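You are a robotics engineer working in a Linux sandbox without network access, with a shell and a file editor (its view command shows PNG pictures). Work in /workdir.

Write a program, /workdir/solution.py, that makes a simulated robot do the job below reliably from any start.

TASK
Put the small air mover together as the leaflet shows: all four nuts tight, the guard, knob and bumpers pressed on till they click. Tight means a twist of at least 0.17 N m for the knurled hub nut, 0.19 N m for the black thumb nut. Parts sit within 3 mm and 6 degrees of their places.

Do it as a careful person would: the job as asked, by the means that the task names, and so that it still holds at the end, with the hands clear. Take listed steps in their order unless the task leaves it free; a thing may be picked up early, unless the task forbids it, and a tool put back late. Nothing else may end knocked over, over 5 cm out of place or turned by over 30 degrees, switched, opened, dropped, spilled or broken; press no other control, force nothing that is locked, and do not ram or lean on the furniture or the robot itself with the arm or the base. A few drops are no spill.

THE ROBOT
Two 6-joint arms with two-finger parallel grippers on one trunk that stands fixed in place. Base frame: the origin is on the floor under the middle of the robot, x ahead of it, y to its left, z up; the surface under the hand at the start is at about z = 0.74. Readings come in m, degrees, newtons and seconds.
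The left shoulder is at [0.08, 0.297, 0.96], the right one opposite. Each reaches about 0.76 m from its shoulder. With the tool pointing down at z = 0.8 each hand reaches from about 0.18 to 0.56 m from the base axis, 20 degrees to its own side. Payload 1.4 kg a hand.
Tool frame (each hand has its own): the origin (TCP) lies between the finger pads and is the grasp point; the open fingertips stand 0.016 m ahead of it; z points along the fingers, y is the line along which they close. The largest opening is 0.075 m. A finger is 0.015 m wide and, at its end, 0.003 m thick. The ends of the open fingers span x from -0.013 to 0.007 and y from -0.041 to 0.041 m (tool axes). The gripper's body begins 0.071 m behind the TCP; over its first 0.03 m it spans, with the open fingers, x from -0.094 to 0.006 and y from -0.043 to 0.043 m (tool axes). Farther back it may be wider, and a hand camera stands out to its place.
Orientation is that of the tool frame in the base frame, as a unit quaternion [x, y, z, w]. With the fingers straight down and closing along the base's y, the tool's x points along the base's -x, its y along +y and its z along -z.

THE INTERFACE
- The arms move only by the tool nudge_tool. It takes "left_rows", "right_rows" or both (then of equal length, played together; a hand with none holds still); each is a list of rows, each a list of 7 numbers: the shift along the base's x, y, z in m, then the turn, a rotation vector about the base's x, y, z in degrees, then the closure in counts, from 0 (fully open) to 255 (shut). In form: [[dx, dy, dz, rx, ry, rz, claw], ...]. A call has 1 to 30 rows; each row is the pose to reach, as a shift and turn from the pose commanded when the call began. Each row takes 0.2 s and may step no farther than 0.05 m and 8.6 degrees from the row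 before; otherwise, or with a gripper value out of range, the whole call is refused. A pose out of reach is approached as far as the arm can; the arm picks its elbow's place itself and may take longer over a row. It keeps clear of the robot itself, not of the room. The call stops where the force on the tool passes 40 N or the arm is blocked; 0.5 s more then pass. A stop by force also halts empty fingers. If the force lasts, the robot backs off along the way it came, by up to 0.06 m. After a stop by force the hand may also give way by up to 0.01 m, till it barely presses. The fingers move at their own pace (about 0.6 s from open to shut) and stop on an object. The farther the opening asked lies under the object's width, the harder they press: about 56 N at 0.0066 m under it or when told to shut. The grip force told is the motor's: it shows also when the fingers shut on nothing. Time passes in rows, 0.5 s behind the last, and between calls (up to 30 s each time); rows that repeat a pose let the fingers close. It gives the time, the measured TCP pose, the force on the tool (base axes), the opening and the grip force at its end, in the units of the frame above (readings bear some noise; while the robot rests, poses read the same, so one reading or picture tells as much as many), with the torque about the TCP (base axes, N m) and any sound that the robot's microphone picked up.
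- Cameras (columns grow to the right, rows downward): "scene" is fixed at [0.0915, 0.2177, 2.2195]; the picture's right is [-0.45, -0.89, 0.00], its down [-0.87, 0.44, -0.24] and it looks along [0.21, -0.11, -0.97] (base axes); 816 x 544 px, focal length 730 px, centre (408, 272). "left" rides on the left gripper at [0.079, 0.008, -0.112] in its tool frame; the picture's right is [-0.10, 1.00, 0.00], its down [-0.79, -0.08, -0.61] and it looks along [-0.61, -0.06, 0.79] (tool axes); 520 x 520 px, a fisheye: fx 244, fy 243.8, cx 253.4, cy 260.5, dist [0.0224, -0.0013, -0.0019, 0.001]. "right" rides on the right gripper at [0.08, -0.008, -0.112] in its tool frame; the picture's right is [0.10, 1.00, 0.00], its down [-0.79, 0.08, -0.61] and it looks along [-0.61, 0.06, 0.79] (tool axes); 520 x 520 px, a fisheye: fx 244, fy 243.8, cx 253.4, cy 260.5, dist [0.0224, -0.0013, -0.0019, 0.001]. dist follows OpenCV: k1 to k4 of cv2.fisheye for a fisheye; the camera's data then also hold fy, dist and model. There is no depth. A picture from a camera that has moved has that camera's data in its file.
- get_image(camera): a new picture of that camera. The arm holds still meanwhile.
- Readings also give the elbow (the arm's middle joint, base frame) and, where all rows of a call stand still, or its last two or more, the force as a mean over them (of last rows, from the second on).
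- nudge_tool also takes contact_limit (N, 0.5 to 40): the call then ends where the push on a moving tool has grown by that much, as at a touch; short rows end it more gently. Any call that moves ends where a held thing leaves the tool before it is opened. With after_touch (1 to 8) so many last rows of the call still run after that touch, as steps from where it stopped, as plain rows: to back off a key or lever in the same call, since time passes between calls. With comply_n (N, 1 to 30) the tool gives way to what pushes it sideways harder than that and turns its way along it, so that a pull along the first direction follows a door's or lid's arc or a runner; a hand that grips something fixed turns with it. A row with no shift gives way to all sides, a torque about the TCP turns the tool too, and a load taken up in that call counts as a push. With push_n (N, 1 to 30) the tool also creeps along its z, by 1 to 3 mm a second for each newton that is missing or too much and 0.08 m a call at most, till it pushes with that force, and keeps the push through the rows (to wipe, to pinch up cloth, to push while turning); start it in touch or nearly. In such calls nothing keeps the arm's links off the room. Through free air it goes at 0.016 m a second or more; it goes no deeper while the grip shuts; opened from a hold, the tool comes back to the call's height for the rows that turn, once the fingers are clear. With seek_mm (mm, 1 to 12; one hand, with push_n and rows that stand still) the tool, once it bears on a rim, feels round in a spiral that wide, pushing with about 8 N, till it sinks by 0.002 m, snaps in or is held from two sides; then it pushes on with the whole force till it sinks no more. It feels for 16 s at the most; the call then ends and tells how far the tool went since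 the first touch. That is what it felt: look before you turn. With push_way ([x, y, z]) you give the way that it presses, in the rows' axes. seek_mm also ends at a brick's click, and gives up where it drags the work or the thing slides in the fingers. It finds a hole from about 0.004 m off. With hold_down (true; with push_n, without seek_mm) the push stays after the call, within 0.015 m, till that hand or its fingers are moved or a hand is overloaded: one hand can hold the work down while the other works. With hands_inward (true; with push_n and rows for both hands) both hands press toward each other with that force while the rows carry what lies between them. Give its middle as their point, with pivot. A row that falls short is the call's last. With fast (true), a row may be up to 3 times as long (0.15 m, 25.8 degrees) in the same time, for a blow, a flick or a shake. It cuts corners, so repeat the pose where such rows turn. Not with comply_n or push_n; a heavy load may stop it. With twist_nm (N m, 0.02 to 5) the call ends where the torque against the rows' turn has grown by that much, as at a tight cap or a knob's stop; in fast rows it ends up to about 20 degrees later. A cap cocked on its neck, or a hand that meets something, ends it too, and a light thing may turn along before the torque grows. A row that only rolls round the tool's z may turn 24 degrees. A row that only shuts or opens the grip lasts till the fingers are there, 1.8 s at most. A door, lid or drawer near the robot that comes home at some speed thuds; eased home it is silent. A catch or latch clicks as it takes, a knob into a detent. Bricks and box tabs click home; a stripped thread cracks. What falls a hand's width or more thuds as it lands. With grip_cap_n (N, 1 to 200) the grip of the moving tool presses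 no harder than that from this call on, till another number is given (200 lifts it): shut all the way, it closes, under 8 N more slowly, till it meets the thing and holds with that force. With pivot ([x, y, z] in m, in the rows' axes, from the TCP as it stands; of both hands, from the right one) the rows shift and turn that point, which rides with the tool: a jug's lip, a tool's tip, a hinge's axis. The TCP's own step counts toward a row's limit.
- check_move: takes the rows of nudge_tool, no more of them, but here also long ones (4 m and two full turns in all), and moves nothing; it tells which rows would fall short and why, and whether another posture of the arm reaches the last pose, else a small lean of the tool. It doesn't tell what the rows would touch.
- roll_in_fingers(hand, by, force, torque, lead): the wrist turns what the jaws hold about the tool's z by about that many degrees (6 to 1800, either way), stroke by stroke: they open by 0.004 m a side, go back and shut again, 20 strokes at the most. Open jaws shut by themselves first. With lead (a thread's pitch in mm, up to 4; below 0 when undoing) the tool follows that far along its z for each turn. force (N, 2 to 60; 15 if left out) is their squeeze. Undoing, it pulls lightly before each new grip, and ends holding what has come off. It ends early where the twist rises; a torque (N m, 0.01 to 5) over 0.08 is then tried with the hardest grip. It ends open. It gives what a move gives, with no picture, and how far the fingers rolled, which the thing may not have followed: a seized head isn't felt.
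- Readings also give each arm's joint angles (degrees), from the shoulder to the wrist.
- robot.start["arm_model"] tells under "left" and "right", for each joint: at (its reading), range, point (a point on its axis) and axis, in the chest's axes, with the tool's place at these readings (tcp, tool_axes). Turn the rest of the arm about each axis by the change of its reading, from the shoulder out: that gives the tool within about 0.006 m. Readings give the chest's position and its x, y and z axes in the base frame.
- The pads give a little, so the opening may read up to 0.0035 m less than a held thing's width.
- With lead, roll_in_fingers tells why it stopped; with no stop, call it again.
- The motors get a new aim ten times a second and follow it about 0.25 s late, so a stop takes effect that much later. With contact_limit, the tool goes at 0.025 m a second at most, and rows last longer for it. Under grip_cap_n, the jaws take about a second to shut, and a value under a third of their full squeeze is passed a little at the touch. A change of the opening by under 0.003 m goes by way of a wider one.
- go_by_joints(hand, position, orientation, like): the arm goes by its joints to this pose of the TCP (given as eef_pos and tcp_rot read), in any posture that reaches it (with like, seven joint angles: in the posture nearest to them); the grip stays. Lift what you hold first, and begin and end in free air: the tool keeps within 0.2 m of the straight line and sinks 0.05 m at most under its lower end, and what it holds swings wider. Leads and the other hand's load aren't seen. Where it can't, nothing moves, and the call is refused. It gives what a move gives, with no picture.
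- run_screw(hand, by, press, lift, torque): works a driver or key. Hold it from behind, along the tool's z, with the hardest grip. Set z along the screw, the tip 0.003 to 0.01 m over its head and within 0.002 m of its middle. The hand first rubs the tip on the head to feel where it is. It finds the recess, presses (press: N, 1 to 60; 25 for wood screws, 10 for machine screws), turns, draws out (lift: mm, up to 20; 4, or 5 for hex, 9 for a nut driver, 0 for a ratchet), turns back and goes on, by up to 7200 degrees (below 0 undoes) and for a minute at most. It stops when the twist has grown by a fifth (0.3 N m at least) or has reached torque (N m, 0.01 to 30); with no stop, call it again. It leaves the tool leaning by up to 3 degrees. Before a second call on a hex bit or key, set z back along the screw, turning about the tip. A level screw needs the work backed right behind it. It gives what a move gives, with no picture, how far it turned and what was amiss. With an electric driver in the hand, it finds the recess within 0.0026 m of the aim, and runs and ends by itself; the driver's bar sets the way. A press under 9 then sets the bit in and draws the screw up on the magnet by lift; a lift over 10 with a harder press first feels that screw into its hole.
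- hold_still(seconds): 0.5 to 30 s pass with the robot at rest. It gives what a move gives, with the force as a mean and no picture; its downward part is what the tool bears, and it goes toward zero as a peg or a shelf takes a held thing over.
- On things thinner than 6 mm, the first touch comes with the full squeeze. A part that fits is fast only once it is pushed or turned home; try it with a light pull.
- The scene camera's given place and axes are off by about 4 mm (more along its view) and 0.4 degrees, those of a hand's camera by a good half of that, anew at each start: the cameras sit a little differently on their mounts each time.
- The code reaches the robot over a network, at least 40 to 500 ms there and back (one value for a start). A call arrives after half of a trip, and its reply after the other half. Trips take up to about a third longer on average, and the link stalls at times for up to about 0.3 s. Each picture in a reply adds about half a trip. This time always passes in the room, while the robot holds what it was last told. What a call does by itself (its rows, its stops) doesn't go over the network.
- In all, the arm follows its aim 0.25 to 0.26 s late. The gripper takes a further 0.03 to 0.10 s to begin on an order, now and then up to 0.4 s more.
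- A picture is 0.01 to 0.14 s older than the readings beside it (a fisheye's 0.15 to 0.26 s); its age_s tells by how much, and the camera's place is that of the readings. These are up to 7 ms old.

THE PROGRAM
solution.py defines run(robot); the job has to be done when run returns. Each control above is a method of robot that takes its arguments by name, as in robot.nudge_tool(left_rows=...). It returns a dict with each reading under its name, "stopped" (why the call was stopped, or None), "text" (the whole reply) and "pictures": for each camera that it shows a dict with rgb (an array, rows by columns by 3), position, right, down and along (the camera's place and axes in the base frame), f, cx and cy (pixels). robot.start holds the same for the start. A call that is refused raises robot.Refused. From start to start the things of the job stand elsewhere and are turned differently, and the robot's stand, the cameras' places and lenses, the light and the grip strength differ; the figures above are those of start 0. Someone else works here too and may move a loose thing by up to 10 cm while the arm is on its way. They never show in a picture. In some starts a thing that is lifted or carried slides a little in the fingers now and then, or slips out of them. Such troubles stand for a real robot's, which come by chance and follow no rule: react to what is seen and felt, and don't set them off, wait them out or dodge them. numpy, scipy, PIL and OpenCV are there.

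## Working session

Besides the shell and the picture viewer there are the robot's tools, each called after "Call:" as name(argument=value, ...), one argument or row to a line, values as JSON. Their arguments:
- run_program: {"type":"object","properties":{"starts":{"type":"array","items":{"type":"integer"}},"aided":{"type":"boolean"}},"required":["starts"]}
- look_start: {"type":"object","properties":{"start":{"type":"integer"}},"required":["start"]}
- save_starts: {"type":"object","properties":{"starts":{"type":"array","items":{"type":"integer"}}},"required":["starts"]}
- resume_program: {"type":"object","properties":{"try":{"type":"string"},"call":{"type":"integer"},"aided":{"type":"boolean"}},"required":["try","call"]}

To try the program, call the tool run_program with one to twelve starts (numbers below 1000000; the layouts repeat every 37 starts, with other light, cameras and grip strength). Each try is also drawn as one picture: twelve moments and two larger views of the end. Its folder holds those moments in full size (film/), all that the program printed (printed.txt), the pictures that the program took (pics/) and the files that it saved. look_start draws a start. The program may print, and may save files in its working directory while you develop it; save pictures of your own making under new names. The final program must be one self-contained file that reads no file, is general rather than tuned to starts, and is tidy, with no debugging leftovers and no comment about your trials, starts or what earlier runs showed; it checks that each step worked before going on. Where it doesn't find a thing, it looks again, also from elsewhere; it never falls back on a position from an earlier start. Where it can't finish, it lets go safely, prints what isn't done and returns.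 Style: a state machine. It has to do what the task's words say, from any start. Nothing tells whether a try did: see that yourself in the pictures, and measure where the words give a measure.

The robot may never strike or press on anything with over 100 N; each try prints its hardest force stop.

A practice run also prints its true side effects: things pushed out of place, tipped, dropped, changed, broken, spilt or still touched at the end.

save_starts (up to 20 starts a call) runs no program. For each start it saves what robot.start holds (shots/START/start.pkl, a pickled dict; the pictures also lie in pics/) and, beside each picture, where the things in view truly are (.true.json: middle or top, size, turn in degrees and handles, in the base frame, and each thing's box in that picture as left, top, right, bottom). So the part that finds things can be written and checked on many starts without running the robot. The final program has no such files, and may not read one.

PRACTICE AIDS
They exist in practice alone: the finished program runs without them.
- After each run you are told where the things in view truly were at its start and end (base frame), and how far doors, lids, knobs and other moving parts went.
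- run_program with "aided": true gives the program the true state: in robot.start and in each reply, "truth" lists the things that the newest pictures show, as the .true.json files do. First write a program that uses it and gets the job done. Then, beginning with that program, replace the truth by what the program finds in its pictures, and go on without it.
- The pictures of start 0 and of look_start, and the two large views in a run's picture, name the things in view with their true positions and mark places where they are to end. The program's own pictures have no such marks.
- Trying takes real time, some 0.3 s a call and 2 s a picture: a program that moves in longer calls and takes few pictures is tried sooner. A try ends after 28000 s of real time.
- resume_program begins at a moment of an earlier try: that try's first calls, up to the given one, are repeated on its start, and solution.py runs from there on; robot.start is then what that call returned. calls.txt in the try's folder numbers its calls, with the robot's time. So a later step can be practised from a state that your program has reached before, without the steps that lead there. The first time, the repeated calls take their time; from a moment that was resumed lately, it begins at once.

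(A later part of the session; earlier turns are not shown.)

```bash
cd /workdir/runs; echo == 119; grep '^@\|^[a-z]' 025_start119/out.txt | grep 'hub nut' | sed 's/ cpu[0-9]* hub nut//; s/ t[0-9]*+[0-9]*//' | cut -c1-170; echo == 121;  grep '^@\|^[a-z]' 025_start121/out.txt | grep 'grille' | sed 's/ cpu[0-9]* grille//; s/ t[0-9]*+[0-9]*//' | cut -c1-170; echo == 124; grep -B14 -A8 'steps farther' 025_start124/out.txt | cut -c1-250
```

```text
== 119
@ 213-213 CHOOSE hub nut r10 cost 1.5 from [ 0.35 -0.28] to seat dyaw 75
@ 213-215 REACH 
@ 215-219 GRASP gap 22.2
@ 219-220 CARRY 
@ 220-223 ALIGN miss [ 0.79  1.36 10.82] skew [0.09 0.  ] m0.72/28
@ 223-229 FEEL miss [-3.64  6.24 10.11] skew [0.12 0.  ] m0.72/28
@ 229-234 ALIGN miss [-0.51  0.55 10.39] skew [0.28 0.  ] m0.74/29
@ 234-237 INSERT miss [ 2.1  -1.15  9.61] skew [0.51 0.  ] m0.74/29 deeper 0.6
@ 237-242 ALIGN miss [ 1.96  0.85 10.56] skew [0.38 0.  ] m0.67/30
@ 242-245 INSERT miss [-0.98 -2.84  8.34] skew [0.71 0.  ] m0.67/30 deeper 0.0
@ 245-248 ALIGN miss [-0.52 -1.13 10.66] skew [0.5 0. ] m0.69/30
@ 248-251 FEEL miss [-3.82 -8.21  9.66] skew [0.66 0.  ] m0.69/30
@ 251-256 ALIGN miss [-1.83 -0.8  10.6 ] skew [0.31 0.  ] m0.70/30
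@ 256-259 INSERT miss [-1.8  -0.88  8.06] skew [0.48 0.  ] m0.70/30 deeper 0.2
@ 259-266 ALIGN miss [-0.45  0.09 10.48] skew [0.33 0.  ] m0.71/27
hub nut, insert: the part does not go home on its seat
@ 266-267 INSERT BAD miss [-1.8  -1.68  0.49] skew [0.22 0.  ] m0.71/27 deeper 0.3
@ 267-269 RECOVER 
@ 269-270 CARRY 
@ 270-275 ALIGN miss [-0.1   3.12 10.57] skew [0.47 0.  ] m0.58/29
@ 275-278 FEEL miss [-7.3   1.85  8.66] skew [0.71 0.  ] m0.58/29
@ 278-283 ALIGN miss [-1.16  3.19 10.12] skew [0.38 0.  ] m0.65/29
@ 283-286 INSERT miss [ 0.05  1.65 -1.75] skew [0.17 0.  ] m0.83/28 deeper 2.6
@ 286-290 RELEASE miss [ 0.56  1.39 -0.  ] skew [0.07 0.  ] m0.85/38 TRUE [ 0.58  0.45 79.  ] yaw -80 tilt 0
@ 290-290 CHOOSE 
@ 290-399 SCREW turned 2223 z -7.2 m0.73 TRUE [-0.13 -0.26 72.  ] yaw -98 tilt 0
== 121
@ 370-370 CHOOSE grille r45 cost 12.6 from [ 0.68 -0.44] to seat dyaw 101
@ 370-372 REACH 
@ 372-376 GRASP gap 3.8
@ 376-377 CARRY 
@ 377-380 ALIGN miss [-0.11  0.66 40.75] skew [0.58 0.37] m0.68/73
@ 380-383 INSERT miss [-2.78  6.58 41.64] skew [ 1.6  -0.61] m0.68/73
@ 383-388 ALIGN miss [ 0.27  1.89 42.18] skew [0.5  0.16] m0.72/52
@ 388-391 INSERT miss [-2.21  4.66 40.29] skew [ 1.25 -0.82] m0.72/52
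@ 391-396 ALIGN miss [ 1.04 -1.33 41.  ] skew [0.31 0.05] m0.75/48
@ 396-399 INSERT miss [-2.25  1.1  40.9 ] skew [ 0.83 -1.22] m0.75/48
@ 399-404 ALIGN miss [-0.63 -0.86 41.7 ] skew [0.29 0.02] m0.70/45
grille, insert: the part does not go home on its seat
@ 404-405 INSERT BAD miss [ 0.4   1.92 33.4 ] skew [ 0.55 -0.73] m0.70/45
@ 405-407 RECOVER 
@ 407-408 CARRY 
@ 408-413 ALIGN miss [ 0.05  3.78 41.75] skew [0.65 0.25] m0.74/41
@ 413-416 INSERT miss [-3.91  5.88 41.45] skew [ 1.38 -1.33] m0.74/41
@ 416-419 ALIGN miss [-0.7  -3.02 41.14] skew [ 0.61 -0.12] m0.74/37
@ 419-422 INSERT miss [-0.52  0.37 40.45] skew [ 0.83 -0.22] m0.74/37
@ 422-427 ALIGN miss [ 0.72  1.95 41.67] skew [0.78 0.03] m0.76/39
@ 427-430 INSERT miss [-1.57  5.15 40.86] skew [ 0.94 -0.84] m0.76/39
@ 430-433 ALIGN miss [ 0.96 -0.73 42.24] skew [0.33 0.  ] m0.77/41
grille, insert: the part does not go home on its seat
@ 433-434 INSERT BAD miss [ 0.74  1.18 33.21] skew [ 0.56 -0.31] m0.77/41
@ 434-436 RECOVER 
@ 436-437 CARRY 
@ 437-442 ALIGN miss [ 0.46  1.45 21.79] skew [0.63 0.03] m0.65/36
@ 442-449 INSERT miss [ 7.89 -0.14 16.1 ] skew [2.14 0.73] m0.62/29
@ 449-458 ALIGN miss [ 2.48 -0.38 23.58] skew [0.15 0.09] m0.72/40
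@ 458-461 INSERT miss [-0.42  0.12 -0.73] skew [0.32 0.  ] m0.76/35
@ 461-465 RELEASE miss [-0.57  0.    0.  ] skew [ 0.11 -0.56] m0.72/75 TRUE [-115.48  339.18    5.  ] yaw 79 tilt 0
@ 465-465 CHOOSE grille r45 cost 19.5 from [ 0.68 -0.44] to seat dyaw 101
@ 465-467 REACH 
@ 467-472 GRASP gap 3.8
@ 472-473 CARRY 
@ 473-476 ALIGN miss [ 0.07  1.   42.11] skew [ 0.46 -0.1 ] m0.76/70
@ 476-480 INSERT miss [ 0.58 -1.21 -0.18] skew [ 0.85 -0.11] m0.64/34
@ 480-484 RELEASE miss [ 0.3  -1.33  0.  ] skew [0.41 0.26] m0.68/40 TRUE [125.66  53.98   7.  ] yaw -180 tilt 0
== 124
  #227 t408 r 11r [-6.   -5.51  0.61] 169d c126.0 {'fast': True} -> [ 444.6 -136.2  831.7] F[ 5.7  3.2 -1.2] Mz-0.06 g38.0/0  
  #228 look r fin0.65/38 low0.76/513 imp0.79/172 hub0.65/38
  #229 t410 r 3r [0.79 2.14 1.1 ] 1d c126.0  -> [ 446.9 -134.5  833.3] F[ 6.   2.3 -1.4] Mz-0.01 g38.0/0  
  #230 t412 r 1r [0. 0. 0.] 0d c255.0 {'grip_cap_n': 15} -> [ 445.4 -135.1  833.2] F[ 4.6  2.8 -0.1] Mz-0.05 g22.9/13  
  #231 t413 r 11r [ 5.57  5.18 -1.57] 169d c255.0 {'fast': True, 'twist_nm': 0.15} -> [ 443.6 -130.2  836.1] F[-0.3  0.3  1.4] Mz0.04 g22.9/12 STOP stopped in row 6 (right hand): the torque grew by the amount asked; the commanded pose is now the meas
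  #232 t414 r 1r [0. 0. 0.] 0d c126.0  -> [ 444.  -131.7  835.5] F[3.8 3.4 0.2] Mz-0.04 g38.4/0  
  #233 t416 r 5r [ 4.19 -4.51 -2.95] 78d c126.0 {'fast': True} -> [ 447.1 -136.3  830.9] F[ 5.6  3.1 -0.9] Mz-0.04 g38.4/0  
  #234 t417 r 1r [0. 0. 0.] 0d c255.0 {'grip_cap_n': 200} -> [ 446.7 -137.4  830.8] F[4.7 2.3 1.8] Mz-0.02 g22.7/53  
  #235 t423 r 26r [-4.39  3.2  -0.82] 71d c255.0 {'fast': False, 'twist_nm': 0.27} -> [ 446.5 -130.1  833.3] F[-7.4 -2.3  0.5] Mz1.02 g21.2/53  
  #236 t424 r 1r [0. 0. 0.] 0d c126.0  -> [ 444.4 -131.7  832.4] F[2.7 2.2 0.2] Mz0.06 g38.4/0  
  #237 t425 r 5r [ 4.24 -3.17  0.52] 71d c126.0 {'fast': True} -> [ 447.  -136.9  830.6] F[ 5.3  1.6 -2.2] Mz-0.05 g38.4/0  
  #238 t427 r 1r [0. 0. 0.] 0d c255.0 {'grip_cap_n': 15} -> [ 446.1 -137.2  830.5] F[-1.7 -1.6 -0.1] Mz-0.04 g23.2/14  
  #239 t428 r 11r [ 5.48  5.18 -2.26] 169d c255.0 {'fast': True, 'twist_nm': 0.15} -> [ 441.  -135.2  832.9] F[4.  2.7 1.4] Mz-0.22 g23.1/21 STOP stopped in row 5 (right hand): the torque grew by the amount asked; the commanded pose is now the measur
  #240 t429 r 1r [0. 0. 0.] 0d c126.0  -> [ 444.2 -136.2  832.8] F[-4.3 -1.4 -0.1] Mz-0.05 g38.1/0  
hub nut, screw: row 1 steps farther than a row can; nothing moved
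@ 168-240 t282+148 cpu7 hub nut SCREW BAD turned 2455 z -7.0 m0.65 TRUE [ 0.02 -0.48 72.  ] yaw -151 tilt 0
  #241 t431 r 4r [ 4.75 -0.1   0.97] 7d c126.0  -> [ 449.2 -136.7  832.2] F[ 6.5  2.8 -0.5] Mz-0.03 g38.1/0  
  #242 t432 r 1r [0. 0. 0.] 0d c81.0 {'grip_cap_n': 200} -> [ 449.8 -136.5  832.7] F[-2.  -0.5 -1.6] Mz-0.06 g51.3/0  
  #243 t434 r 6r [-2.44 -1.27 41.28] 1d c81.0  -> [ 448.  -137.9  872.2] F[ 0.3  1.4 -1.9] Mz-0.02 g51.3/0  
  #244 look r fin0.74/38 low0.75/576 imp0.83/177 hub0.75/37
@ 240-244 t429+4 cpu2 hub nut RECOVER 
@ 244-244 t434+0 cpu0 hub nut CHOOSE 
  #245 t438 r 10r [ -1.26   7.8  -12.86] 35d c126.0  -> [ 445.8 -130.5  861.9] F[-3.5 -1.1 -1. ] Mz0.02 g38.2/0  
```

```bash
cd /workdir; ls; wc -l src/*.py dev/core.py; grep -n "def swing" -A60 src/h_states.py | head -150
```

```text
dev
pics
runs
shots
solution.py
src
src_v1
src_v2
src_v3
src_v4
src_v5
src_v6
src_v7
src_v8
src_v9
start0
tmp
v
   146 src/a_base.py
   263 src/b_shapes.py
   285 src/c_vision.py
   186 src/d_arm.py
   162 src/e_find.py
   278 src/f_world.py
   394 src/g_plan.py
   507 src/h_states.py
  2221 dev/core.py
  4442 total
419:        def swing(end, step, sink=0.0, **options):
420-            start, count = line(), int(abs(end - line()) / step) + 1
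421-            share = np.arange(1, count + 1) / count
422-            poses = shifted(tools(start + (end - start) * share), -sink * np.outer(share, UP))
423-            return arm.play(arm.reading_for(poses), 1, fast=bool(step > 6), **options), start - line()
424-
425-        def stroke(end, step, squeeze, twist):
426-            """Turns the nut; returns whether it held against this twist."""
427-            arm.grip(0, grip_cap_n=squeeze)
428-            if abs(arm.gap / MM - grip.width + 1) > 3.5:
429-                raise Trouble('the jaws did not shut on the nut')
430-            stopped, angle = swing(end, step, 0.0015, twist_nm=twist)
431-            seat.turned += angle
432-            arm.grip(grip.opening)
433-            nut.local = levelled(nut.local, seat.local[2, 3] - sunk())
434-            return 'torque' in (stopped or '')
435-
436-        def centre():
437-            world.belief.loosen(self.shell, flat(1.5, 1))
438-            world.look(arm)
439-            off = norm(difference(tools(first), arm.pose)[:2])
440-            if not self.shell.seen or off > 0.012:
441-                raise Trouble('the shell has moved')
442-            if norm(difference(tools(first), arm.pose)[:3]) > 0.0015:
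443-                arm.steer(tools(first))
444-
445-        arm.open_to(grip.opening)
446-        world.travel(arm, shifted(tools(first), 0.028 * UP))
447-        centre()
448-        quick, snug = 20 - 12 * np.sin(tilt), False
449-        for count in itertools.count():
450-            if count % 3 == 0:
451-                centre()
452-            if not snug:
453-                snug = stroke(last, quick, 15, 0.15)
454-            elif stroke(max(last, first - 70), 3, 200, 0.27) and seat.turned > 0.6 * 360 * length / pitch:
455-                break
456-            else:
457-                snug = False
458-            swing(first, quick)
459-            if seat.turned > 2 * 360 * length / pitch or count > 100:
460-                seat.turned = 0.0
461-                raise Trouble('the nut does not come tight')
462-        arm.shift(0.03 * UP, 0.012, 1)
463-        nut.local = levelled(nut.local, seat.local[2, 3] - length)
464-        world.belief.loosen(nut, spread([0, 0, 2], 0))
465-        world.belief.loosen(self.shell, flat(1.5, 1))
466-        world.look(arm)
467-        seat.done = True
468-        return State.CHOOSE
469-
470-    def recover(self):
471-        """Backs the hand out of the trouble; a part that is still held is tried again, or put down and gripped anew."""
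472-        arm = self.arm
473-        if arm.held and not arm.gripping:
474-            self.world.lose(arm.held)
475-            arm.held = None
476-        if arm.held and self.leg.righting:
477-            return State.RIGHT
478-        if arm.held:
479-            self.lift_off(self.leg.seat.gates[0] + 0.015)
```

```bash
cd /workdir; cat src/d_arm.py
```

```text
# ---------------------------------------------------------------- the arms

class Trouble(Exception):
    """A step did not work out; the message says how."""


class Arm:
    """One arm: its readings, the correction from them to the true pose, and its moves.

    Error states: six joint offsets, three sags, a shift of the whole arm, and a drift that changes as it moves.
    """

    DRIFT = spread(0.9, 0.22)
    LAG = np.array([0.0, 0.25, 0.08, 0.48, 0.42, 0.5]) * DEG
    OPENING = 0.075

    def __init__(self, robot, belief, name):
        self.robot, self.belief, self.name = robot, belief, name
        self.side = 1 if name == 'left' else -1
        self.root = ROOTS[name]
        self.parent, self.slot, self.held, self.reply = None, None, None, robot.start
        self.errors = np.zeros(18)
        self.read = self.aim = self.told_pose()
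        self.lead = np.zeros(6)
        self.pose, self.claw, self.clicks, self.grey = self.read, 0, 0, np.full(3, 150.0)
        mixing = np.eye(18)
        mixing[9:12, :6] = -self.jacobian()[:3]
        sizes = np.r_[np.array([0.6, 0.9, 0.9, 3, 2, 1.5, 0.7, 0.7, 0.7]) * DEG, [6 * MM] * 3]
        belief.add(self, mixing @ np.diag(np.r_[sizes ** 2, np.diag(self.DRIFT)]) @ mixing.T)
        self.mount = inverse(self.read) @ Picture(robot.start['pictures'][name]).told
        self.camera = belief.add(Body('camera', None, self, self.mount), spread(2.2, 0.3))
        self.fingers = belief.add(Body('fingers', None, self, np.eye(4)), spread(0.1, 0.05))

    def told(self, key):
        return np.array(self.reply[f'{self.name}_{key}'])

    def told_pose(self):
        return frame(Rotation.from_quat(self.told('tcp_rot')).as_matrix(), self.told('eef_pos'))

    @property
    def gap(self):
        return float(self.told('finger_gap'))

    @property
    def aimed_gap(self):
        return self.OPENING * (1 - self.claw / 255)

    @property
    def gripping(self):
        """Whether something keeps the jaws from shutting as far as they were told to."""
        return self.gap > self.aimed_gap + 0.002

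    @staticmethod
    def sag(q):
        """How the three sags enter the joints."""
        M = np.zeros(q.shape + (3,))
        total = np.cumsum(q[..., 1:4], -1)
        M[..., 1, 0], M[..., 2, 1], M[..., 3, 2] = np.moveaxis(np.sin(total), -1, 0)
        return M

    def offsets(self, q):
        return self.errors[:6] + self.sag(q) @ self.errors[6:9]

    def true_at(self, q):
        T = tool_at(self.root, q + self.offsets(q))
        return frame(turn(self.errors[15:]) @ T[..., :3, :3], T[..., :3, 3] + self.errors[9:12] + self.errors[12:15])

    def joints(self, pose):
        """The joint readings at which the tool truly has this pose."""
        T = frame(turn(-self.errors[15:]) @ pose[..., :3, :3], pose[..., :3, 3] - self.errors[9:12] - self.errors[12:15])
        q = joints_for(self.root, T)
        return q - self.offsets(q - self.offsets(q))

    def reading_for(self, pose):
        return tool_at(self.root, self.joints(pose))

    def jacobian(self):
        q = joints_for(self.root, self.read)
        q = q + self.offsets(q)
        return difference(tool_at(self.root, q + 1e-5 * np.eye(6)), tool_at(self.root, q)).T / 1e-5

    def sensitivity(self):
        J = self.jacobian()
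        return np.hstack([J, J @ self.sag(joints_for(self.root, self.read)), np.eye(6, 3), np.eye(6)])

    def correct(self, step):
        self.errors = self.errors + step
        self.pose = self.true_at(joints_for(self.root, self.read))

    def update(self, read):
        """Takes a new reading; the farther the arm went, the less is known of its drift."""
        step = difference(read, self.read)
        kept = np.exp(-(norm(step[:3]) + 0.15 * norm(step[3:])) / 0.12)
        drift = slice(self.slot.start + 12, self.slot.stop)
        self.belief.P[drift] *= kept
        self.belief.P[:, drift] *= kept
        self.belief.P[drift, drift] += (1 - kept ** 2) * self.DRIFT
        self.read = read
        self.correct(np.r_[np.zeros(12), (kept - 1) * self.errors[12:]])

    def call(self, control, **arguments):
        self.reply = getattr(self.robot, control)(**arguments)
        self.update(self.told_pose())
        self.clicks += 'snap' in self.reply['text'] or 'click' in self.reply['text']
        return self.reply

    def picture(self):
        picture = Picture(self.robot.get_image(camera=self.name)['pictures'][self.name])
        self.update(picture.told @ inverse(self.mount))
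        self.fingers.shape = gripper_shape(self.gap)
        picture.pose = self.camera.pose
        return picture

    def play(self, aims, rest=0, **options):
        """Runs through these readings, one a row. Returns why it was stopped, if it was.

        Each joint is commanded ahead by as much as its friction holds it back.
        """
        aims = list(aims) + [aims[-1]] * rest
        for first in range(0, len(aims), 30):
            part = aims[first:first + 30]
            q, leads = joints_for(self.root, np.array([self.aim] + part)), [self.lead]
            for step in np.diff(q, axis=0):
                leads.append(np.clip(leads[-1] + 4 * step, -self.LAG, self.LAG))
            commands = tool_at(self.root, q + leads)
            rows = np.c_[difference(commands[1:], commands[0]) / np.repeat([1, DEG], 3), np.full(len(part), self.claw)]
            stopped = self.call('nudge_tool', **{f'{self.name}_rows': rows.tolist()}, **options)['stopped']
            if stopped:
                self.aim, self.lead = self.read, np.zeros(6)
                return stopped
            self.aim, self.lead = part[-1], leads[-1]
        return None

    def rebase(self, share=1.0):
        """In free air: takes the reading for what the command stands for, so that the next move makes up the rest."""
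        self.aim = nudged(self.aim, share * difference(self.read, self.aim))

    def ease(self):
        """In touch: takes the push off the hand."""
        self.play(self.paced([self.read], 0.01))

    def paced(self, aims, speed):
        """Rows along these readings, at most so many metres a row, eased at both ends."""
        aims = [self.aim] + list(aims)
        steps = np.array([difference(b, a) for a, b in zip(aims, aims[1:])])
        rows = np.maximum(norm(steps[:, :3]) / speed, norm(steps[:, 3:]) / min(6.5 * DEG, 4 * speed)) + 1e-6
        ends = np.r_[0, np.cumsum(rows)]
        count = int(np.ceil(ends[-1]))
        pace = np.ones(1) if ends[-1] < 0.5 else np.r_[0.5, np.ones(count - 1), 0.5]
        marks = np.interp(np.cumsum(pace) / pace.sum() * ends[-1], ends, np.arange(len(aims)))
        index = np.minimum(marks.astype(int), len(steps) - 1)
        return [nudged(aims[k], steps[k] * (mark - k)) for k, mark in zip(index, marks)]

    def move(self, *poses, speed=0.03, rest=0, **options):
        """Goes through these true poses in straight lines."""
        return self.play(self.paced([self.reading_for(p) for p in poses], speed), rest, **options)

    def shift(self, offset, speed=0.02, rest=0, **options):
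        return self.play(self.paced([shifted(self.aim, offset)], speed), rest, **options)

    def steer(self, *poses, speed=0.008):
        """A move from free air that is to end exactly."""
        self.rebase()
        return self.move(*poses, speed=speed, rest=1)

    def open_to(self, gap):
        self.claw = int(np.clip(round(255 * (1 - gap / self.OPENING)), 0, 255))

    def grip(self, gap, **options):
        self.open_to(gap)
        self.play([self.aim], **options)

    def post(self, swing, reach, height, tilt, heading):
        """A pose over the table; a hand that holds something keeps its tilt."""
        x, y = self.root[:2] + polar(reach, swing * self.side)
        tilt = np.arccos(min(-self.pose[2, 2], 1)) if self.held else tilt * DEG
        return frame(pointing((swing + heading) * self.side * DEG, tilt), [x, y, height])

    def outline(self):
        """Points on the hand and on what it holds, in the tool's frame."""
        if self.held is None:
            return np.r_[gripper_points(self.gap), gripper_points(self.aimed_gap)]
        own = self.held.shape.points
        return np.r_[gripper_points(self.gap), carried(self.held.local, own[::1 + len(own) // 300])]
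```

```bash
cd /workdir; cat src/h_states.py
```

```text
# ---------------------------------------------------------------- a part in the hand

def hold_spread(part, slide, swing, tight):
    """The covariance of a held part, in the tool's frame: it is free along the pads, and tight across them.

    The smaller the part, the less it swings, as the pads cover more of it.
    """
    swing *= min(1, part.shape.radius / 0.045) ** 1.5
    M = lever(part.local[:3, 3] - PAD)
    P = spread([slide / 2, tight, slide / 2], [2 * tight, swing, 2 * tight])
    P[:3, :3] += np.outer(part.local[:3, 2], part.local[:3, 2]) * (slide * MM) ** 2
    if len(part.grip.lines) == len(LINES):
        P[3:, 3:] += np.outer(part.local[:3, 2], part.local[:3, 2]) * (swing * DEG) ** 2
    if part.kind == 'upper':
        P += spread([0, 0.2, 0], [swing, 0, swing / 1.5])
    return M @ P @ M.T


def attach(world, arm, part, hold):
    """Notes that the shut jaws have centred and squared the part."""
    local = inverse(arm.pose) @ part.pose
    spot = carried(hold, PAD[None])
    axis = local[:3, 2] * [1, 0, 1]
    R = local[:3, :3] if part.lean else turn(np.cross(local[:3, 2], axis / norm(axis))) @ local[:3, :3]
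    if part.kind == 'grille':
        R = turn(np.cross(R @ hold[:3, 1], [0, 1, 0])) @ R
    part.local = frame(R, carried(local, spot)[0] * [1, 0, 1] - R @ spot[0])
    world.belief.reset(part, arm, arm.pose @ part.local, hold_spread(part, 1.5, 1.0, 0.3))
    arm.held, part.seen = part, True


def tool_for(arm, pose):
    """The tool's pose that gives the held part this pose, or the nearest one that is as good."""
    part = arm.held
    off = yaw_of(part.pose) - yaw_of(pose)
    if part.kind in PERIOD:
        off -= wrapped(off, PERIOD[part.kind])
    return pose @ upright(0, 0, 0, off) @ inverse(part.local)


def levelled(pose, height):
    return upright(*pose[:2, 3], height, yaw_of(pose))


# ---------------------------------------------------------------- the job

State = enum.Enum('State', 'SURVEY CHOOSE SEARCH ARRANGE REACH GRASP DRAG RIGHT CARRY ALIGN FEEL INSERT RELEASE '
                           'SCREW RECOVER FINISH')


class Assembly:
    """The state machine: each state does one step, checks it, and names the next state."""

    MOST_DRAGS, MOST_TROUBLES, MOST_LEGS = 4, 8, 30
    # The camera judges distance least well, so one attempt after another aims nearer or farther (mm).
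    ATTEMPTS = (0.4, 1.8, -1.2, 0.4, 3, -2.5, 1, -0.5)

    def __init__(self, robot):
        self.robot, self.world = robot, World(robot)
        self.shell = self.world.first('lower')
        self.seats = [Seat(kind, self.world.first(base), upright(x * MM, y * MM, rest * MM), (entry - rest) * MM, fastening)
                      for kind, base, spots, rest, entry, fastening in LEAFLET for x, y in spots]
        self.seat, self.leg, self.arm, self.wanted = self.seats[0], None, self.world.arms[0], None
        self.shell_goal, self.settled, self.drags, self.blocked_at = None, None, 0, []
        self.troubles, self.legs = collections.Counter(), collections.Counter()

    def run(self, state=State.SURVEY):
        while state is not None:
            state = self.step(state)

    def step(self, state):
        try:
            return getattr(self, state.name.lower())()
        except (Trouble, self.robot.Refused) as trouble:
            print(f'{self.seat.kind}, {state.name.lower()}: {trouble}')
            self.troubles[self.seat] += 1
            self.world.failures.append(self.arm.pose)
            return State.RECOVER if self.troubles[self.seat] <= self.MOST_TROUBLES else State.FINISH

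    def loose(self, kind):
        """The parts of this kind that are in sight and not yet on their seats."""
        seated = [seat.part for seat in self.seats]
        return [b for b in self.world.things if b.kind == kind and b.root.seen and b not in seated]

    def survey(self):
        world = self.world
        for arm, post in itertools.product(world.arms, LOOKOUTS):
            world.look_from(arm, post)
        for arm, post in itertools.product(world.arms, MORE_LOOKOUTS[:len(MORE_LOOKOUTS) // 2]):
            if world.unseen():
                world.look_from(arm, post)
        world.widen_bounds()
        return State.CHOOSE

    def choose(self):
        """Decides what has to be done next for the first open step of the leaflet."""
        if all(seat.done for seat in self.seats):
            return State.FINISH
        if self.seat.done:
            self.world.failures.clear()
        seat = self.seat = next(seat for seat in self.seats if not seat.done)
        self.legs[seat] += 1
        if self.legs[seat] > self.MOST_LEGS:
            return State.FINISH
        if not self.shell.seen or not (seat.part or self.loose(seat.kind)):
            self.wanted = seat.kind if self.shell.seen else 'lower'
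            return State.SEARCH
        if seat.part:
            return State.SCREW
        if self.settled is None or norm(self.settled - self.shell.place) > 0.04:
            return State.ARRANGE
        for part in sorted(self.loose(seat.kind), key=lambda b: norm(b.place - seat.pose[:3, 3])):
            self.leg = plan_leg(self.world, part, seat)
            if np.isfinite(self.leg.cost):
                return State.REACH
        for part in self.loose(seat.kind):
            part.root.seen = False
        raise Trouble('no hand can take the part to its seat')

    def search(self):
        """Looks for what is wanted from more and more places, beginning near where it was last.

        If that fails, it may have been taken for another small thing, so all of these are to be found anew.
        """
        world = self.world
        missing = [b.root for b in world.things if b.kind == self.wanted and not b.root.seen]
        last = max((b.place for b in missing), key=lambda place: place[0])
        for arm in sorted(world.arms, key=lambda arm: norm(arm.root - last)):
            for post in sorted(LOOKOUTS + MORE_LOOKOUTS, key=lambda post: norm(arm.post(*post)[:3, 3] - last)):
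                world.look_from(arm, post)
                if any(b.seen for b in missing):
                    world.widen_bounds()
                    return State.CARRY if self.arm.held else State.CHOOSE
        for thing in world.things:
            thing.seen &= thing.parent is not None or thing.shape.radius > 0.025
        self.troubles[self.seat] += self.MOST_TROUBLES // 2
        raise Trouble(f'the {self.wanted} is not to be found')

    def arrange(self):
        """Brings the lower shell within easy reach of both hands, first putting aside what is in its way."""
        world = self.world
        if self.shell_goal is None:
            self.shell_goal = plan_shell(world, [seat for seat in self.seats if not seat.done])
        way = way_between(self.shell.pose, self.shell_goal)
        blockers, trapped = in_the_way(world, self.shell, way), shut_off(world, self.shell, way[-1])
        with imagined(self.shell, local=way[-1]):
            costs_later = {b: pick_cost(world, b) for b in trapped}
        first = blockers + [b for b in trapped if pick_cost(world, b) <= costs_later[b]]
        if not blockers and self.drags < self.MOST_DRAGS and norm(difference(way[-1], way[0])) > 0.01:
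            first.append(self.shell)
        legs = (plan_drag(world, b, way[-1], b.grip) if b is self.shell else plan_aside(world, b, way)
                for b in first + [b for b in trapped if b not in first])
        self.leg = next((leg for leg in legs if np.isfinite(leg.cost)), None)
        if self.leg:
            return State.REACH
        self.shell_goal, self.settled = None, self.shell.place
        return State.CHOOSE

    def reach(self):
        """Brings the open hand over the part and sees that the part is still as planned."""
        leg, arm = self.leg, self.leg.arm
        self.arm, planned = arm, leg.part.pose
        arm.open_to(leg.grip.opening)
        self.world.travel(arm, shifted(planned @ leg.hold, (leg.overlap + 0.02) * UP))
        self.world.judge_posture(arm, self.world.look(arm), leg.part)
        off = difference(leg.part.pose, planned)
        return State.GRASP if leg.part.root.seen and norm(off[:3]) < 0.008 and norm(off[3:]) < 10 * DEG else State.CHOOSE

    def grasp(self):
        leg, arm, part = self.leg, self.arm, self.leg.part
        over = shifted(part.pose @ leg.hold, (leg.overlap + 0.008) * UP)
        if norm(difference(over, arm.pose)[:2]) > 0.004:
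            arm.steer(over)
        if arm.steer(over, part.pose @ leg.hold, speed=0.01):
            raise Trouble('the fingers met something')
        self.world.look(arm)
        off = norm(difference(part.pose @ leg.hold, arm.pose)[:3])
        if not part.root.seen or off > 0.007:
            raise Trouble('the part is not between the fingers')
        if off > 0.002:
            arm.steer(part.pose @ leg.hold)
        arm.grip((leg.grip.width - 13) * MM, grip_cap_n=200)
        if not max(leg.grip.width - 5, 2) < arm.gap / MM < leg.grip.width + 3:
            self.world.belief.loosen(part, flat(3, 2))
            raise Trouble('the jaws did not shut on the part')
        if part is self.shell or leg.grip in PEG_GRIPS:
            return State.DRAG
        lift = LIFT + self.seat.gates[0] * (part.parent is not None and part.kind != 'grille')
        attach(self.world, arm, part, leg.hold)
        arm.shift(lift * UP, 0.01)
        return State.RIGHT if leg.righting else State.CARRY

    def drag(self):
        arm, shell, goal = self.arm, self.leg.part, self.leg.seat.pose
        self.drags, self.shell_goal = self.drags + 1, None
        hold = inverse(shell.pose) @ arm.pose
        if not arm.move(*(way_between(shell.pose, goal)[1:] @ hold), speed=0.01, rest=2):
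            arm.move(nudged(goal @ hold, difference(goal @ hold, arm.pose)), speed=0.006, rest=2)
        self.world.belief.reset(shell, None, levelled(arm.pose @ inverse(hold), TABLE), flat(6, 5))
        self.let_go(self.leg.grip.opening, 0.045)
        self.world.look(arm, Belief.WIDE)
        return State.CHOOSE

    def right(self):
        """Turns a toppled part in the air, lets go of it on the table and looks how it has come to rest."""
        world, leg, arm, part = self.world, self.leg, self.arm, self.leg.part
        goal = leg.seat.pose @ leg.hold
        world.travel(arm, shifted(goal, LIFT * UP))
        self.check_hold()
        arm.steer(goal)
        self.let_go(leg.grip.opening, leg.overlap + 0.025)
        part.local, part.parent = leg.seat.pose, None
        expected = upright(*part.middle[:2], TABLE, yaw_of(part.pose)) @ part.shape.resting(part.lean * 90 * DEG)
        world.belief.reset(part, None, expected, flat(5, 10))
        world.look(arm, Belief.WIDE)
        return State.CHOOSE

    def check_hold(self):
        if not self.arm.gripping:
            raise Trouble('the part has slipped from the fingers')

    def carry(self):
        """Takes the held part to over its seat, or to a free place if this hold does not serve there."""
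        world, arm, part, seat = self.world, self.arm, self.arm.held, self.leg.seat
        self.check_hold()
        if seat.base and not seat.base.root.seen:
            self.wanted = seat.base.root.kind
            return State.SEARCH
        turns = upright(0, 0, 0, np.arange(0, 6.28, PERIOD.get(part.kind, 5 * DEG)))
        tools = seat.pose @ turns @ inverse(part.local)
        costs = tool_costs(world, arm, part, tools, seat.depth + LIFT)
        if not np.isfinite(costs.min()):
            self.leg.seat = self.spare_seat()
            return State.CARRY
        world.travel(arm, shifted(tools[costs.argmin()], (seat.depth + max(LIFT, 0.35 * part.shape.radius)) * UP))
        self.check_hold()
        self.blocked_at = []
        return State.ALIGN

    def spare_seat(self):
        """A free place on the table for the held part; the grille goes back into its stand."""
        arm, part = self.arm, self.arm.held
        if part.kind == 'grille' and self.leg.seat.base is self.shell:
            return Seat('grille', self.world.first('stand'), upright(0, 0, 5 * MM), 16 * MM)
        poses = free_poses(self.world, part)
        if part.kind not in PERIOD:
            poses = (poses[:, None] @ upright(0, 0, 0, np.arange(0, 6.28, 45 * DEG))).reshape(-1, 4, 4)
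        costs = tool_costs(self.world, arm, part, poses @ inverse(part.local), LIFT) + 3 * norm(poses[:, :3, 3] - part.place)
        if part.kind == 'grille' or not np.isfinite(costs).any():
            raise Trouble('this hold serves neither at the seat nor on the table')
        return Seat(part.kind, None, poses[costs.argmin()])

    def watch(self, slide, swing, first=False):
        """Looks at the held part, allowing that it has moved in the fingers by about so much (mm, degrees)."""
        world, part = self.world, self.arm.held
        self.check_hold()
        world.belief.loosen(part, hold_spread(part, slide, swing, 0.1))
        world.look(self.arm, Belief.WIDE if first else Belief.NARROW, World.SURE if first else World.HIDDEN)
        if part.match < World.SURE:
            world.belief.loosen(part, hold_spread(part, 3, 8, 0.2))
            world.look(self.arm, Belief.WIDE, World.HIDDEN)
        if part.shown and part.match < 0.3 and self.leg.seat.base:
            raise Trouble('the part does not show between the fingers as it should')

    def aim_offset(self):
        seat, away = self.leg.seat, (self.arm.held.place - self.arm.camera.place) * [1, 1, 0]
        return self.ATTEMPTS[seat.attempts % len(self.ATTEMPTS)] * MM * away / norm(away)

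    def over_seat(self, height):
        """The tool's pose with the held part so high over its seat."""
        return shifted(tool_for(self.arm, self.leg.seat.pose), self.aim_offset() + height * UP)

    def misalignment(self):
        """How far the held part is out of line with its seat, as a share of what is good enough."""
        part, seat = self.arm.held, self.leg.seat
        lean, yaw = seat.skew(part)
        return max(norm((seat.miss(part) - self.aim_offset())[:2]) / 0.0015,
                   lean / min(3 * DEG, 0.003 / part.shape.radius), abs(yaw) / min(2 * DEG, 0.0012 / part.shape.radius))

    def align(self):
        """Lowers the part to just over its seat, looking and correcting until it lines up."""
        arm, part, seat = self.arm, self.arm.held, self.leg.seat
        planned = seat.pose
        self.watch(1.5, 3, True)
        for gate in [gate for gate in seat.gates if gate == seat.depth or gate < seat.miss(part)[2]]:
            for _ in range(5):
                off = difference(seat.pose, planned)
                if seat.base and (not seat.base.root.seen or norm(off[:3]) > 0.015 or norm(off[3:]) > 10 * DEG):
                    return State.CARRY
                arm.steer(self.over_seat(max((seat.miss(part)[2] + gate + HOVER) / 2, gate + HOVER)), self.over_seat(gate + HOVER))
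                if seat.base is None:
                    return State.INSERT
                self.watch(0.3, 0.7)
                if self.misalignment() < 1:
                    break
            if self.misalignment() > 2.5:
                raise Trouble('the part does not come in line with its seat')
        return State.FEEL if seat.fastening == 'screw' and len(self.blocked_at) % 3 == 0 else State.INSERT

    def descend(self, aside=0.0):
        """Lowers the part into the mouth of its seat, or so far to one side of it."""
        poses = [self.over_seat(self.leg.seat.depth + height) for height in (HOVER / 2, -0.007 if self.leg.seat.fastening == 'screw' else -0.0085)]
        self.arm.steer(*shifted(np.array(poses), aside * self.arm.pose[:3, 1]), speed=0.005)

    def feel(self):
        """Sets a nut on its stud off centre, to learn how far down the hand gets when the nut does not go on."""
        arm, seat, heights = self.arm, self.leg.seat, []
        for aside in (0.0062, 0.009):
            self.descend(aside * (-1) ** len(self.blocked_at))
            heights.append(arm.read[2, 3])
            beside = norm(seat.miss(arm.held)[:2]) > 0.0042
            self.lift_off(seat.depth + HOVER)
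            if beside:
                break
        self.blocked_at.append(max(heights))
        return State.ALIGN

    def insert(self):
        """Sets the part in, or presses it on; if it does not go home, it is lifted and lined up anew."""
        arm, seat = self.arm, self.leg.seat
        if seat.base is None:
            arm.steer(self.over_seat(-0.002))
            return State.RELEASE
        clicks = arm.clicks
        self.descend()
        if self.press_home(clicks) if seat.fastening == 'press' else self.has_entered() and self.set_home():
            return State.RELEASE
        seat.attempts += 1
        if seat.attempts % 4 == 0:
            raise Trouble('the part does not go home on its seat')
        self.lift_off(seat.depth + HOVER)
        return State.ALIGN

    def press_home(self, clicks):
        """Presses step by step until there has been one click more."""
        for _ in range(6):
            if self.arm.clicks == clicks and self.arm.told('wrist_force')[2] < 20:
                self.arm.shift(-0.003 * UP, 0.004, 1)
        return self.arm.clicks > clicks

    def has_entered(self):
        """Whether the part has gone into the mouth of its seat: a nut deeper than beside it, all else freely."""
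        arm, seat = self.arm, self.leg.seat

        def free(depth):
            return seat.miss(arm.held)[2] < seat.depth - depth and arm.told('wrist_force')[2] < 6.5

        if seat.fastening == 'screw':
            self.blocked_at.append(arm.read[2, 3])
            return arm.read[2, 3] < max(self.blocked_at) - 0.002
        if seat.depth < 0.02 or not free(0.003):
            return free(0.003)
        arm.shift(-0.006 * UP, 0.005, 1)
        return free(0.007)

    def set_home(self):
        """Lowers a part that has passed the mouth of its seat the rest of the way, and sees that it got there."""
        arm, part, seat = self.arm, self.arm.held, self.leg.seat
        for beyond in (0.003, 0.004):
            arm.shift(-max(seat.miss(part)[2] + beyond, 0) * UP, 0.006, 1)
            self.watch(0.5, 1)
            if not 0.003 < seat.miss(part)[2] < 0.006:
                break
        return seat.miss(part)[2] < 0.003 and norm(seat.miss(part)[:2]) < 0.005

    def lift_off(self, height):
        arm = self.arm
        arm.ease()
        arm.shift(max(height - self.leg.seat.miss(arm.held)[2], HOVER) * UP, 0.008, 1)

    def let_go(self, gap, lift):
        """Takes the push off the hand, opens it and lifts it."""
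        arm = self.arm
        arm.ease()
        arm.grip(gap, grip_cap_n=200)
        arm.held = None
        arm.shift(lift * UP, 0.012, 1)

    def release(self):
        """Lets go of the part and sees that it stays where it was put."""
        world, arm, part, seat = self.world, self.arm, self.arm.held, self.leg.seat
        self.check_hold()
        pose = levelled(part.pose, seat.pose[2, 3])
        world.belief.reset(part, seat.base, pose, spread([1, 1, 2], [1, 1, 2]) if seat.base else flat(2, 2))
        world.belief.loosen(self.shell, flat(1, 0.5))
        self.let_go(self.leg.grip.opening, self.leg.overlap + 0.02)
        world.look(arm)
        if seat.base is None:
            return State.CHOOSE
        if seat.base.root.seen and part.match < 0.3:
            world.lose(part)
            raise Trouble('the part has not stayed on its seat')
        if norm(seat.miss(part)) > 0.0045 or max(np.abs(seat.skew(part))) > 6 * DEG:
            if seat.fastening != 'press':
                world.belief.loosen(part, spread(3, 3))
                raise Trouble('the part sits askew')
            print(f'The {part.kind} has clicked on, but seems to sit askew.')
        world.belief.reset(part, seat.base, levelled(part.pose, seat.pose[2, 3]), spread(0.4, 0.3))
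        seat.part, seat.done = part, seat.fastening != 'screw'
        return State.CHOOSE

    def screw(self):
        """Runs a nut down with light, quick strokes and tightens it with the full grip."""
        world, seat, nut = self.world, self.seat, self.seat.part
        grip, (length, pitch) = nut.grip, THREADS[nut.kind]
        arm, tilt, first, last = plan_strokes(world, nut, shifted(seat.pose, -length * UP))
        self.arm = arm

        def sunk():
            return min(length, pitch * seat.turned / 360)

        def tools(lines):
            return shifted(seat.pose, -sunk() * UP) @ hold_pose(grip, tilt, 90, lines)

        def line():
            x, y, _ = arm.pose[:3, 1] @ seat.pose[:3, :3]
            return (first + last) / 2 + wrapped(np.arctan2(-y, -x) / DEG - (first + last) / 2, 360)

        def swing(end, step, sink=0.0, **options):
            start, count = line(), int(abs(end - line()) / step) + 1
            share = np.arange(1, count + 1) / count
            poses = shifted(tools(start + (end - start) * share), -sink * np.outer(share, UP))
            return arm.play(arm.reading_for(poses), 1, fast=bool(step > 6), **options), start - line()

        def stroke(end, step, squeeze, twist):
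            """Turns the nut; returns whether it held against this twist."""
            arm.grip(0, grip_cap_n=squeeze)
            if abs(arm.gap / MM - grip.width + 1) > 3.5:
                raise Trouble('the jaws did not shut on the nut')
            stopped, angle = swing(end, step, 0.0015, twist_nm=twist)
            seat.turned += angle
            arm.grip(grip.opening)
            nut.local = levelled(nut.local, seat.local[2, 3] - sunk())
            return 'torque' in (stopped or '')

        def centre():
            world.belief.loosen(self.shell, flat(1.5, 1))
            world.look(arm)
            off = norm(difference(tools(first), arm.pose)[:2])
            if not self.shell.seen or off > 0.012:
                raise Trouble('the shell has moved')
            if norm(difference(tools(first), arm.pose)[:3]) > 0.0015:
                arm.steer(tools(first))

        arm.open_to(grip.opening)
        world.travel(arm, shifted(tools(first), 0.028 * UP))
        centre()
        quick, snug = 20 - 12 * np.sin(tilt), False
        for count in itertools.count():
            if count % 3 == 0:
                centre()
            if not snug:
                snug = stroke(last, quick, 15, 0.15)
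            elif stroke(max(last, first - 70), 3, 200, 0.27) and seat.turned > 0.6 * 360 * length / pitch:
                break
            else:
                snug = False
            swing(first, quick)
            if seat.turned > 2 * 360 * length / pitch or count > 100:
                seat.turned = 0.0
                raise Trouble('the nut does not come tight')
        arm.shift(0.03 * UP, 0.012, 1)
        nut.local = levelled(nut.local, seat.local[2, 3] - length)
        world.belief.loosen(nut, spread([0, 0, 2], 0))
        world.belief.loosen(self.shell, flat(1.5, 1))
        world.look(arm)
        seat.done = True
        return State.CHOOSE

    def recover(self):
        """Backs the hand out of the trouble; a part that is still held is tried again, or put down and gripped anew."""
        arm = self.arm
        if arm.held and not arm.gripping:
            self.world.lose(arm.held)
            arm.held = None
        if arm.held and self.leg.righting:
            return State.RIGHT
        if arm.held:
            self.lift_off(self.leg.seat.gates[0] + 0.015)
            if self.troubles[self.seat] % 2 == 0:
                self.leg.seat = self.spare_seat()
            return State.CARRY
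        self.let_go(arm.gap + 0.013, 0.04)
        self.world.look(arm, Belief.WIDE)
        return State.CHOOSE

    def finish(self):
        """Puts down what is still held, takes the hands away and tells what is left undone."""
        arm = self.arm
        with contextlib.suppress(Trouble, self.robot.Refused):
            if arm.held and self.leg.righting:
                self.right()
            elif arm.held:
                self.leg.seat = self.spare_seat()
                self.carry()
                self.align()
                self.insert()
                self.release()
        for arm in self.world.arms:
            with contextlib.suppress(Trouble, self.robot.Refused):
                self.world.park(arm)
        left = [seat.kind + ' (not tight)' * bool(seat.part) for seat in self.seats if not seat.done]
        print('Not done: ' + ', '.join(left) if left else 'The air mover is assembled.')


def run(robot):
    Assembly(robot).run()
```

```bash
cd /workdir; grep -n -B12 -A6 "steps farther" runs/025_start124/out.txt | cut -c1-220; sed -n 228,242p runs/025_start124/calls.txt | cut -c1-260; cat dev/c.sh dev/s.sh c.sh s.sh 2>/dev/null
```

```text
286-  #229 t410 r 3r [0.79 2.14 1.1 ] 1d c126.0  -> [ 446.9 -134.5  833.3] F[ 6.   2.3 -1.4] Mz-0.01 g38.0/0  
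287-  #230 t412 r 1r [0. 0. 0.] 0d c255.0 {'grip_cap_n': 15} -> [ 445.4 -135.1  833.2] F[ 4.6  2.8 -0.1] Mz-0.05 g22.9/13  
288-  #231 t413 r 11r [ 5.57  5.18 -1.57] 169d c255.0 {'fast': True, 'twist_nm': 0.15} -> [ 443.6 -130.2  836.1] F[-0.3  0.3  1.4] Mz0.04 g22.9/12 STOP stopped in row 6 (right hand): the torque grew by the amount asked; 
289-  #232 t414 r 1r [0. 0. 0.] 0d c126.0  -> [ 444.  -131.7  835.5] F[3.8 3.4 0.2] Mz-0.04 g38.4/0  
290-  #233 t416 r 5r [ 4.19 -4.51 -2.95] 78d c126.0 {'fast': True} -> [ 447.1 -136.3  830.9] F[ 5.6  3.1 -0.9] Mz-0.04 g38.4/0  
291-  #234 t417 r 1r [0. 0. 0.] 0d c255.0 {'grip_cap_n': 200} -> [ 446.7 -137.4  830.8] F[4.7 2.3 1.8] Mz-0.02 g22.7/53  
292-  #235 t423 r 26r [-4.39  3.2  -0.82] 71d c255.0 {'fast': False, 'twist_nm': 0.27} -> [ 446.5 -130.1  833.3] F[-7.4 -2.3  0.5] Mz1.02 g21.2/53  
293-  #236 t424 r 1r [0. 0. 0.] 0d c126.0  -> [ 444.4 -131.7  832.4] F[2.7 2.2 0.2] Mz0.06 g38.4/0  
294-  #237 t425 r 5r [ 4.24 -3.17  0.52] 71d c126.0 {'fast': True} -> [ 447.  -136.9  830.6] F[ 5.3  1.6 -2.2] Mz-0.05 g38.4/0  
295-  #238 t427 r 1r [0. 0. 0.] 0d c255.0 {'grip_cap_n': 15} -> [ 446.1 -137.2  830.5] F[-1.7 -1.6 -0.1] Mz-0.04 g23.2/14  
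296-  #239 t428 r 11r [ 5.48  5.18 -2.26] 169d c255.0 {'fast': True, 'twist_nm': 0.15} -> [ 441.  -135.2  832.9] F[4.  2.7 1.4] Mz-0.22 g23.1/21 STOP stopped in row 5 (right hand): the torque grew by the amount asked; th
297-  #240 t429 r 1r [0. 0. 0.] 0d c126.0  -> [ 444.2 -136.2  832.8] F[-4.3 -1.4 -0.1] Mz-0.05 g38.1/0  
298:hub nut, screw: row 1 steps farther than a row can; nothing moved
299-@ 168-240 t282+148 cpu7 hub nut SCREW BAD turned 2455 z -7.0 m0.65 TRUE [ 0.02 -0.48 72.  ] yaw -151 tilt 0
300-  #241 t431 r 4r [ 4.75 -0.1   0.97] 7d c126.0  -> [ 449.2 -136.7  832.2] F[ 6.5  2.8 -0.5] Mz-0.03 g38.1/0  
301-  #242 t432 r 1r [0. 0. 0.] 0d c81.0 {'grip_cap_n': 200} -> [ 449.8 -136.5  832.7] F[-2.  -0.5 -1.6] Mz-0.06 g51.3/0  
302-  #243 t434 r 6r [-2.44 -1.27 41.28] 1d c81.0  -> [ 448.  -137.9  872.2] F[ 0.3  1.4 -1.9] Mz-0.02 g51.3/0  
303-  #244 look r fin0.74/38 low0.75/576 imp0.83/177 hub0.75/37
304-@ 240-244 t429+4 cpu2 hub nut RECOVER 
228 407.7 s get_image
229 409.8 s nudge_tool
230 411.5 s nudge_tool
231 413.4 s nudge_tool
232 414.3 s nudge_tool
233 415.9 s nudge_tool
234 416.9 s nudge_tool
235 422.7 s nudge_tool
236 423.7 s nudge_tool
237 425.3 s nudge_tool
238 427.0 s nudge_tool
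239 428.5 s nudge_tool
240 429.3 s nudge_tool
241 430.8 s nudge_tool
242 431.8 s nudge_tool
#!/bin/bash
# usage: c.sh run start from to
awk -v a=$3 -v b=$4 '/^  #/{n=substr($1,2)+0} n>=a && n<=b' /workdir/runs/$1_start$2/out.txt | sed -E "s/ +/ /g; s/\[ /[/g; s/([0-9]\.[0-9])[0-9]+( |\])/\1\2/g; s/'//g; s/grip_cap_n/cap/; s/fast: True/fast/; s/\.0 / /g" | cut -c1-${5:-165}
#!/bin/bash
# usage: s.sh run start [grep-out pattern]
grep -v '^  #' /workdir/runs/$1_start$2/out.txt | grep -v -E "${3:-REACH $|CARRY $|CHOOSE $|RECOVER $}" | sed -E 's/ +/ /g; s/\[ /[/g; s/ cpu[0-4] / /; s/^@ //; s/([0-9]\.[0-9])[0-9]+( |\])/\1\2/g' | cut -c1-170
```

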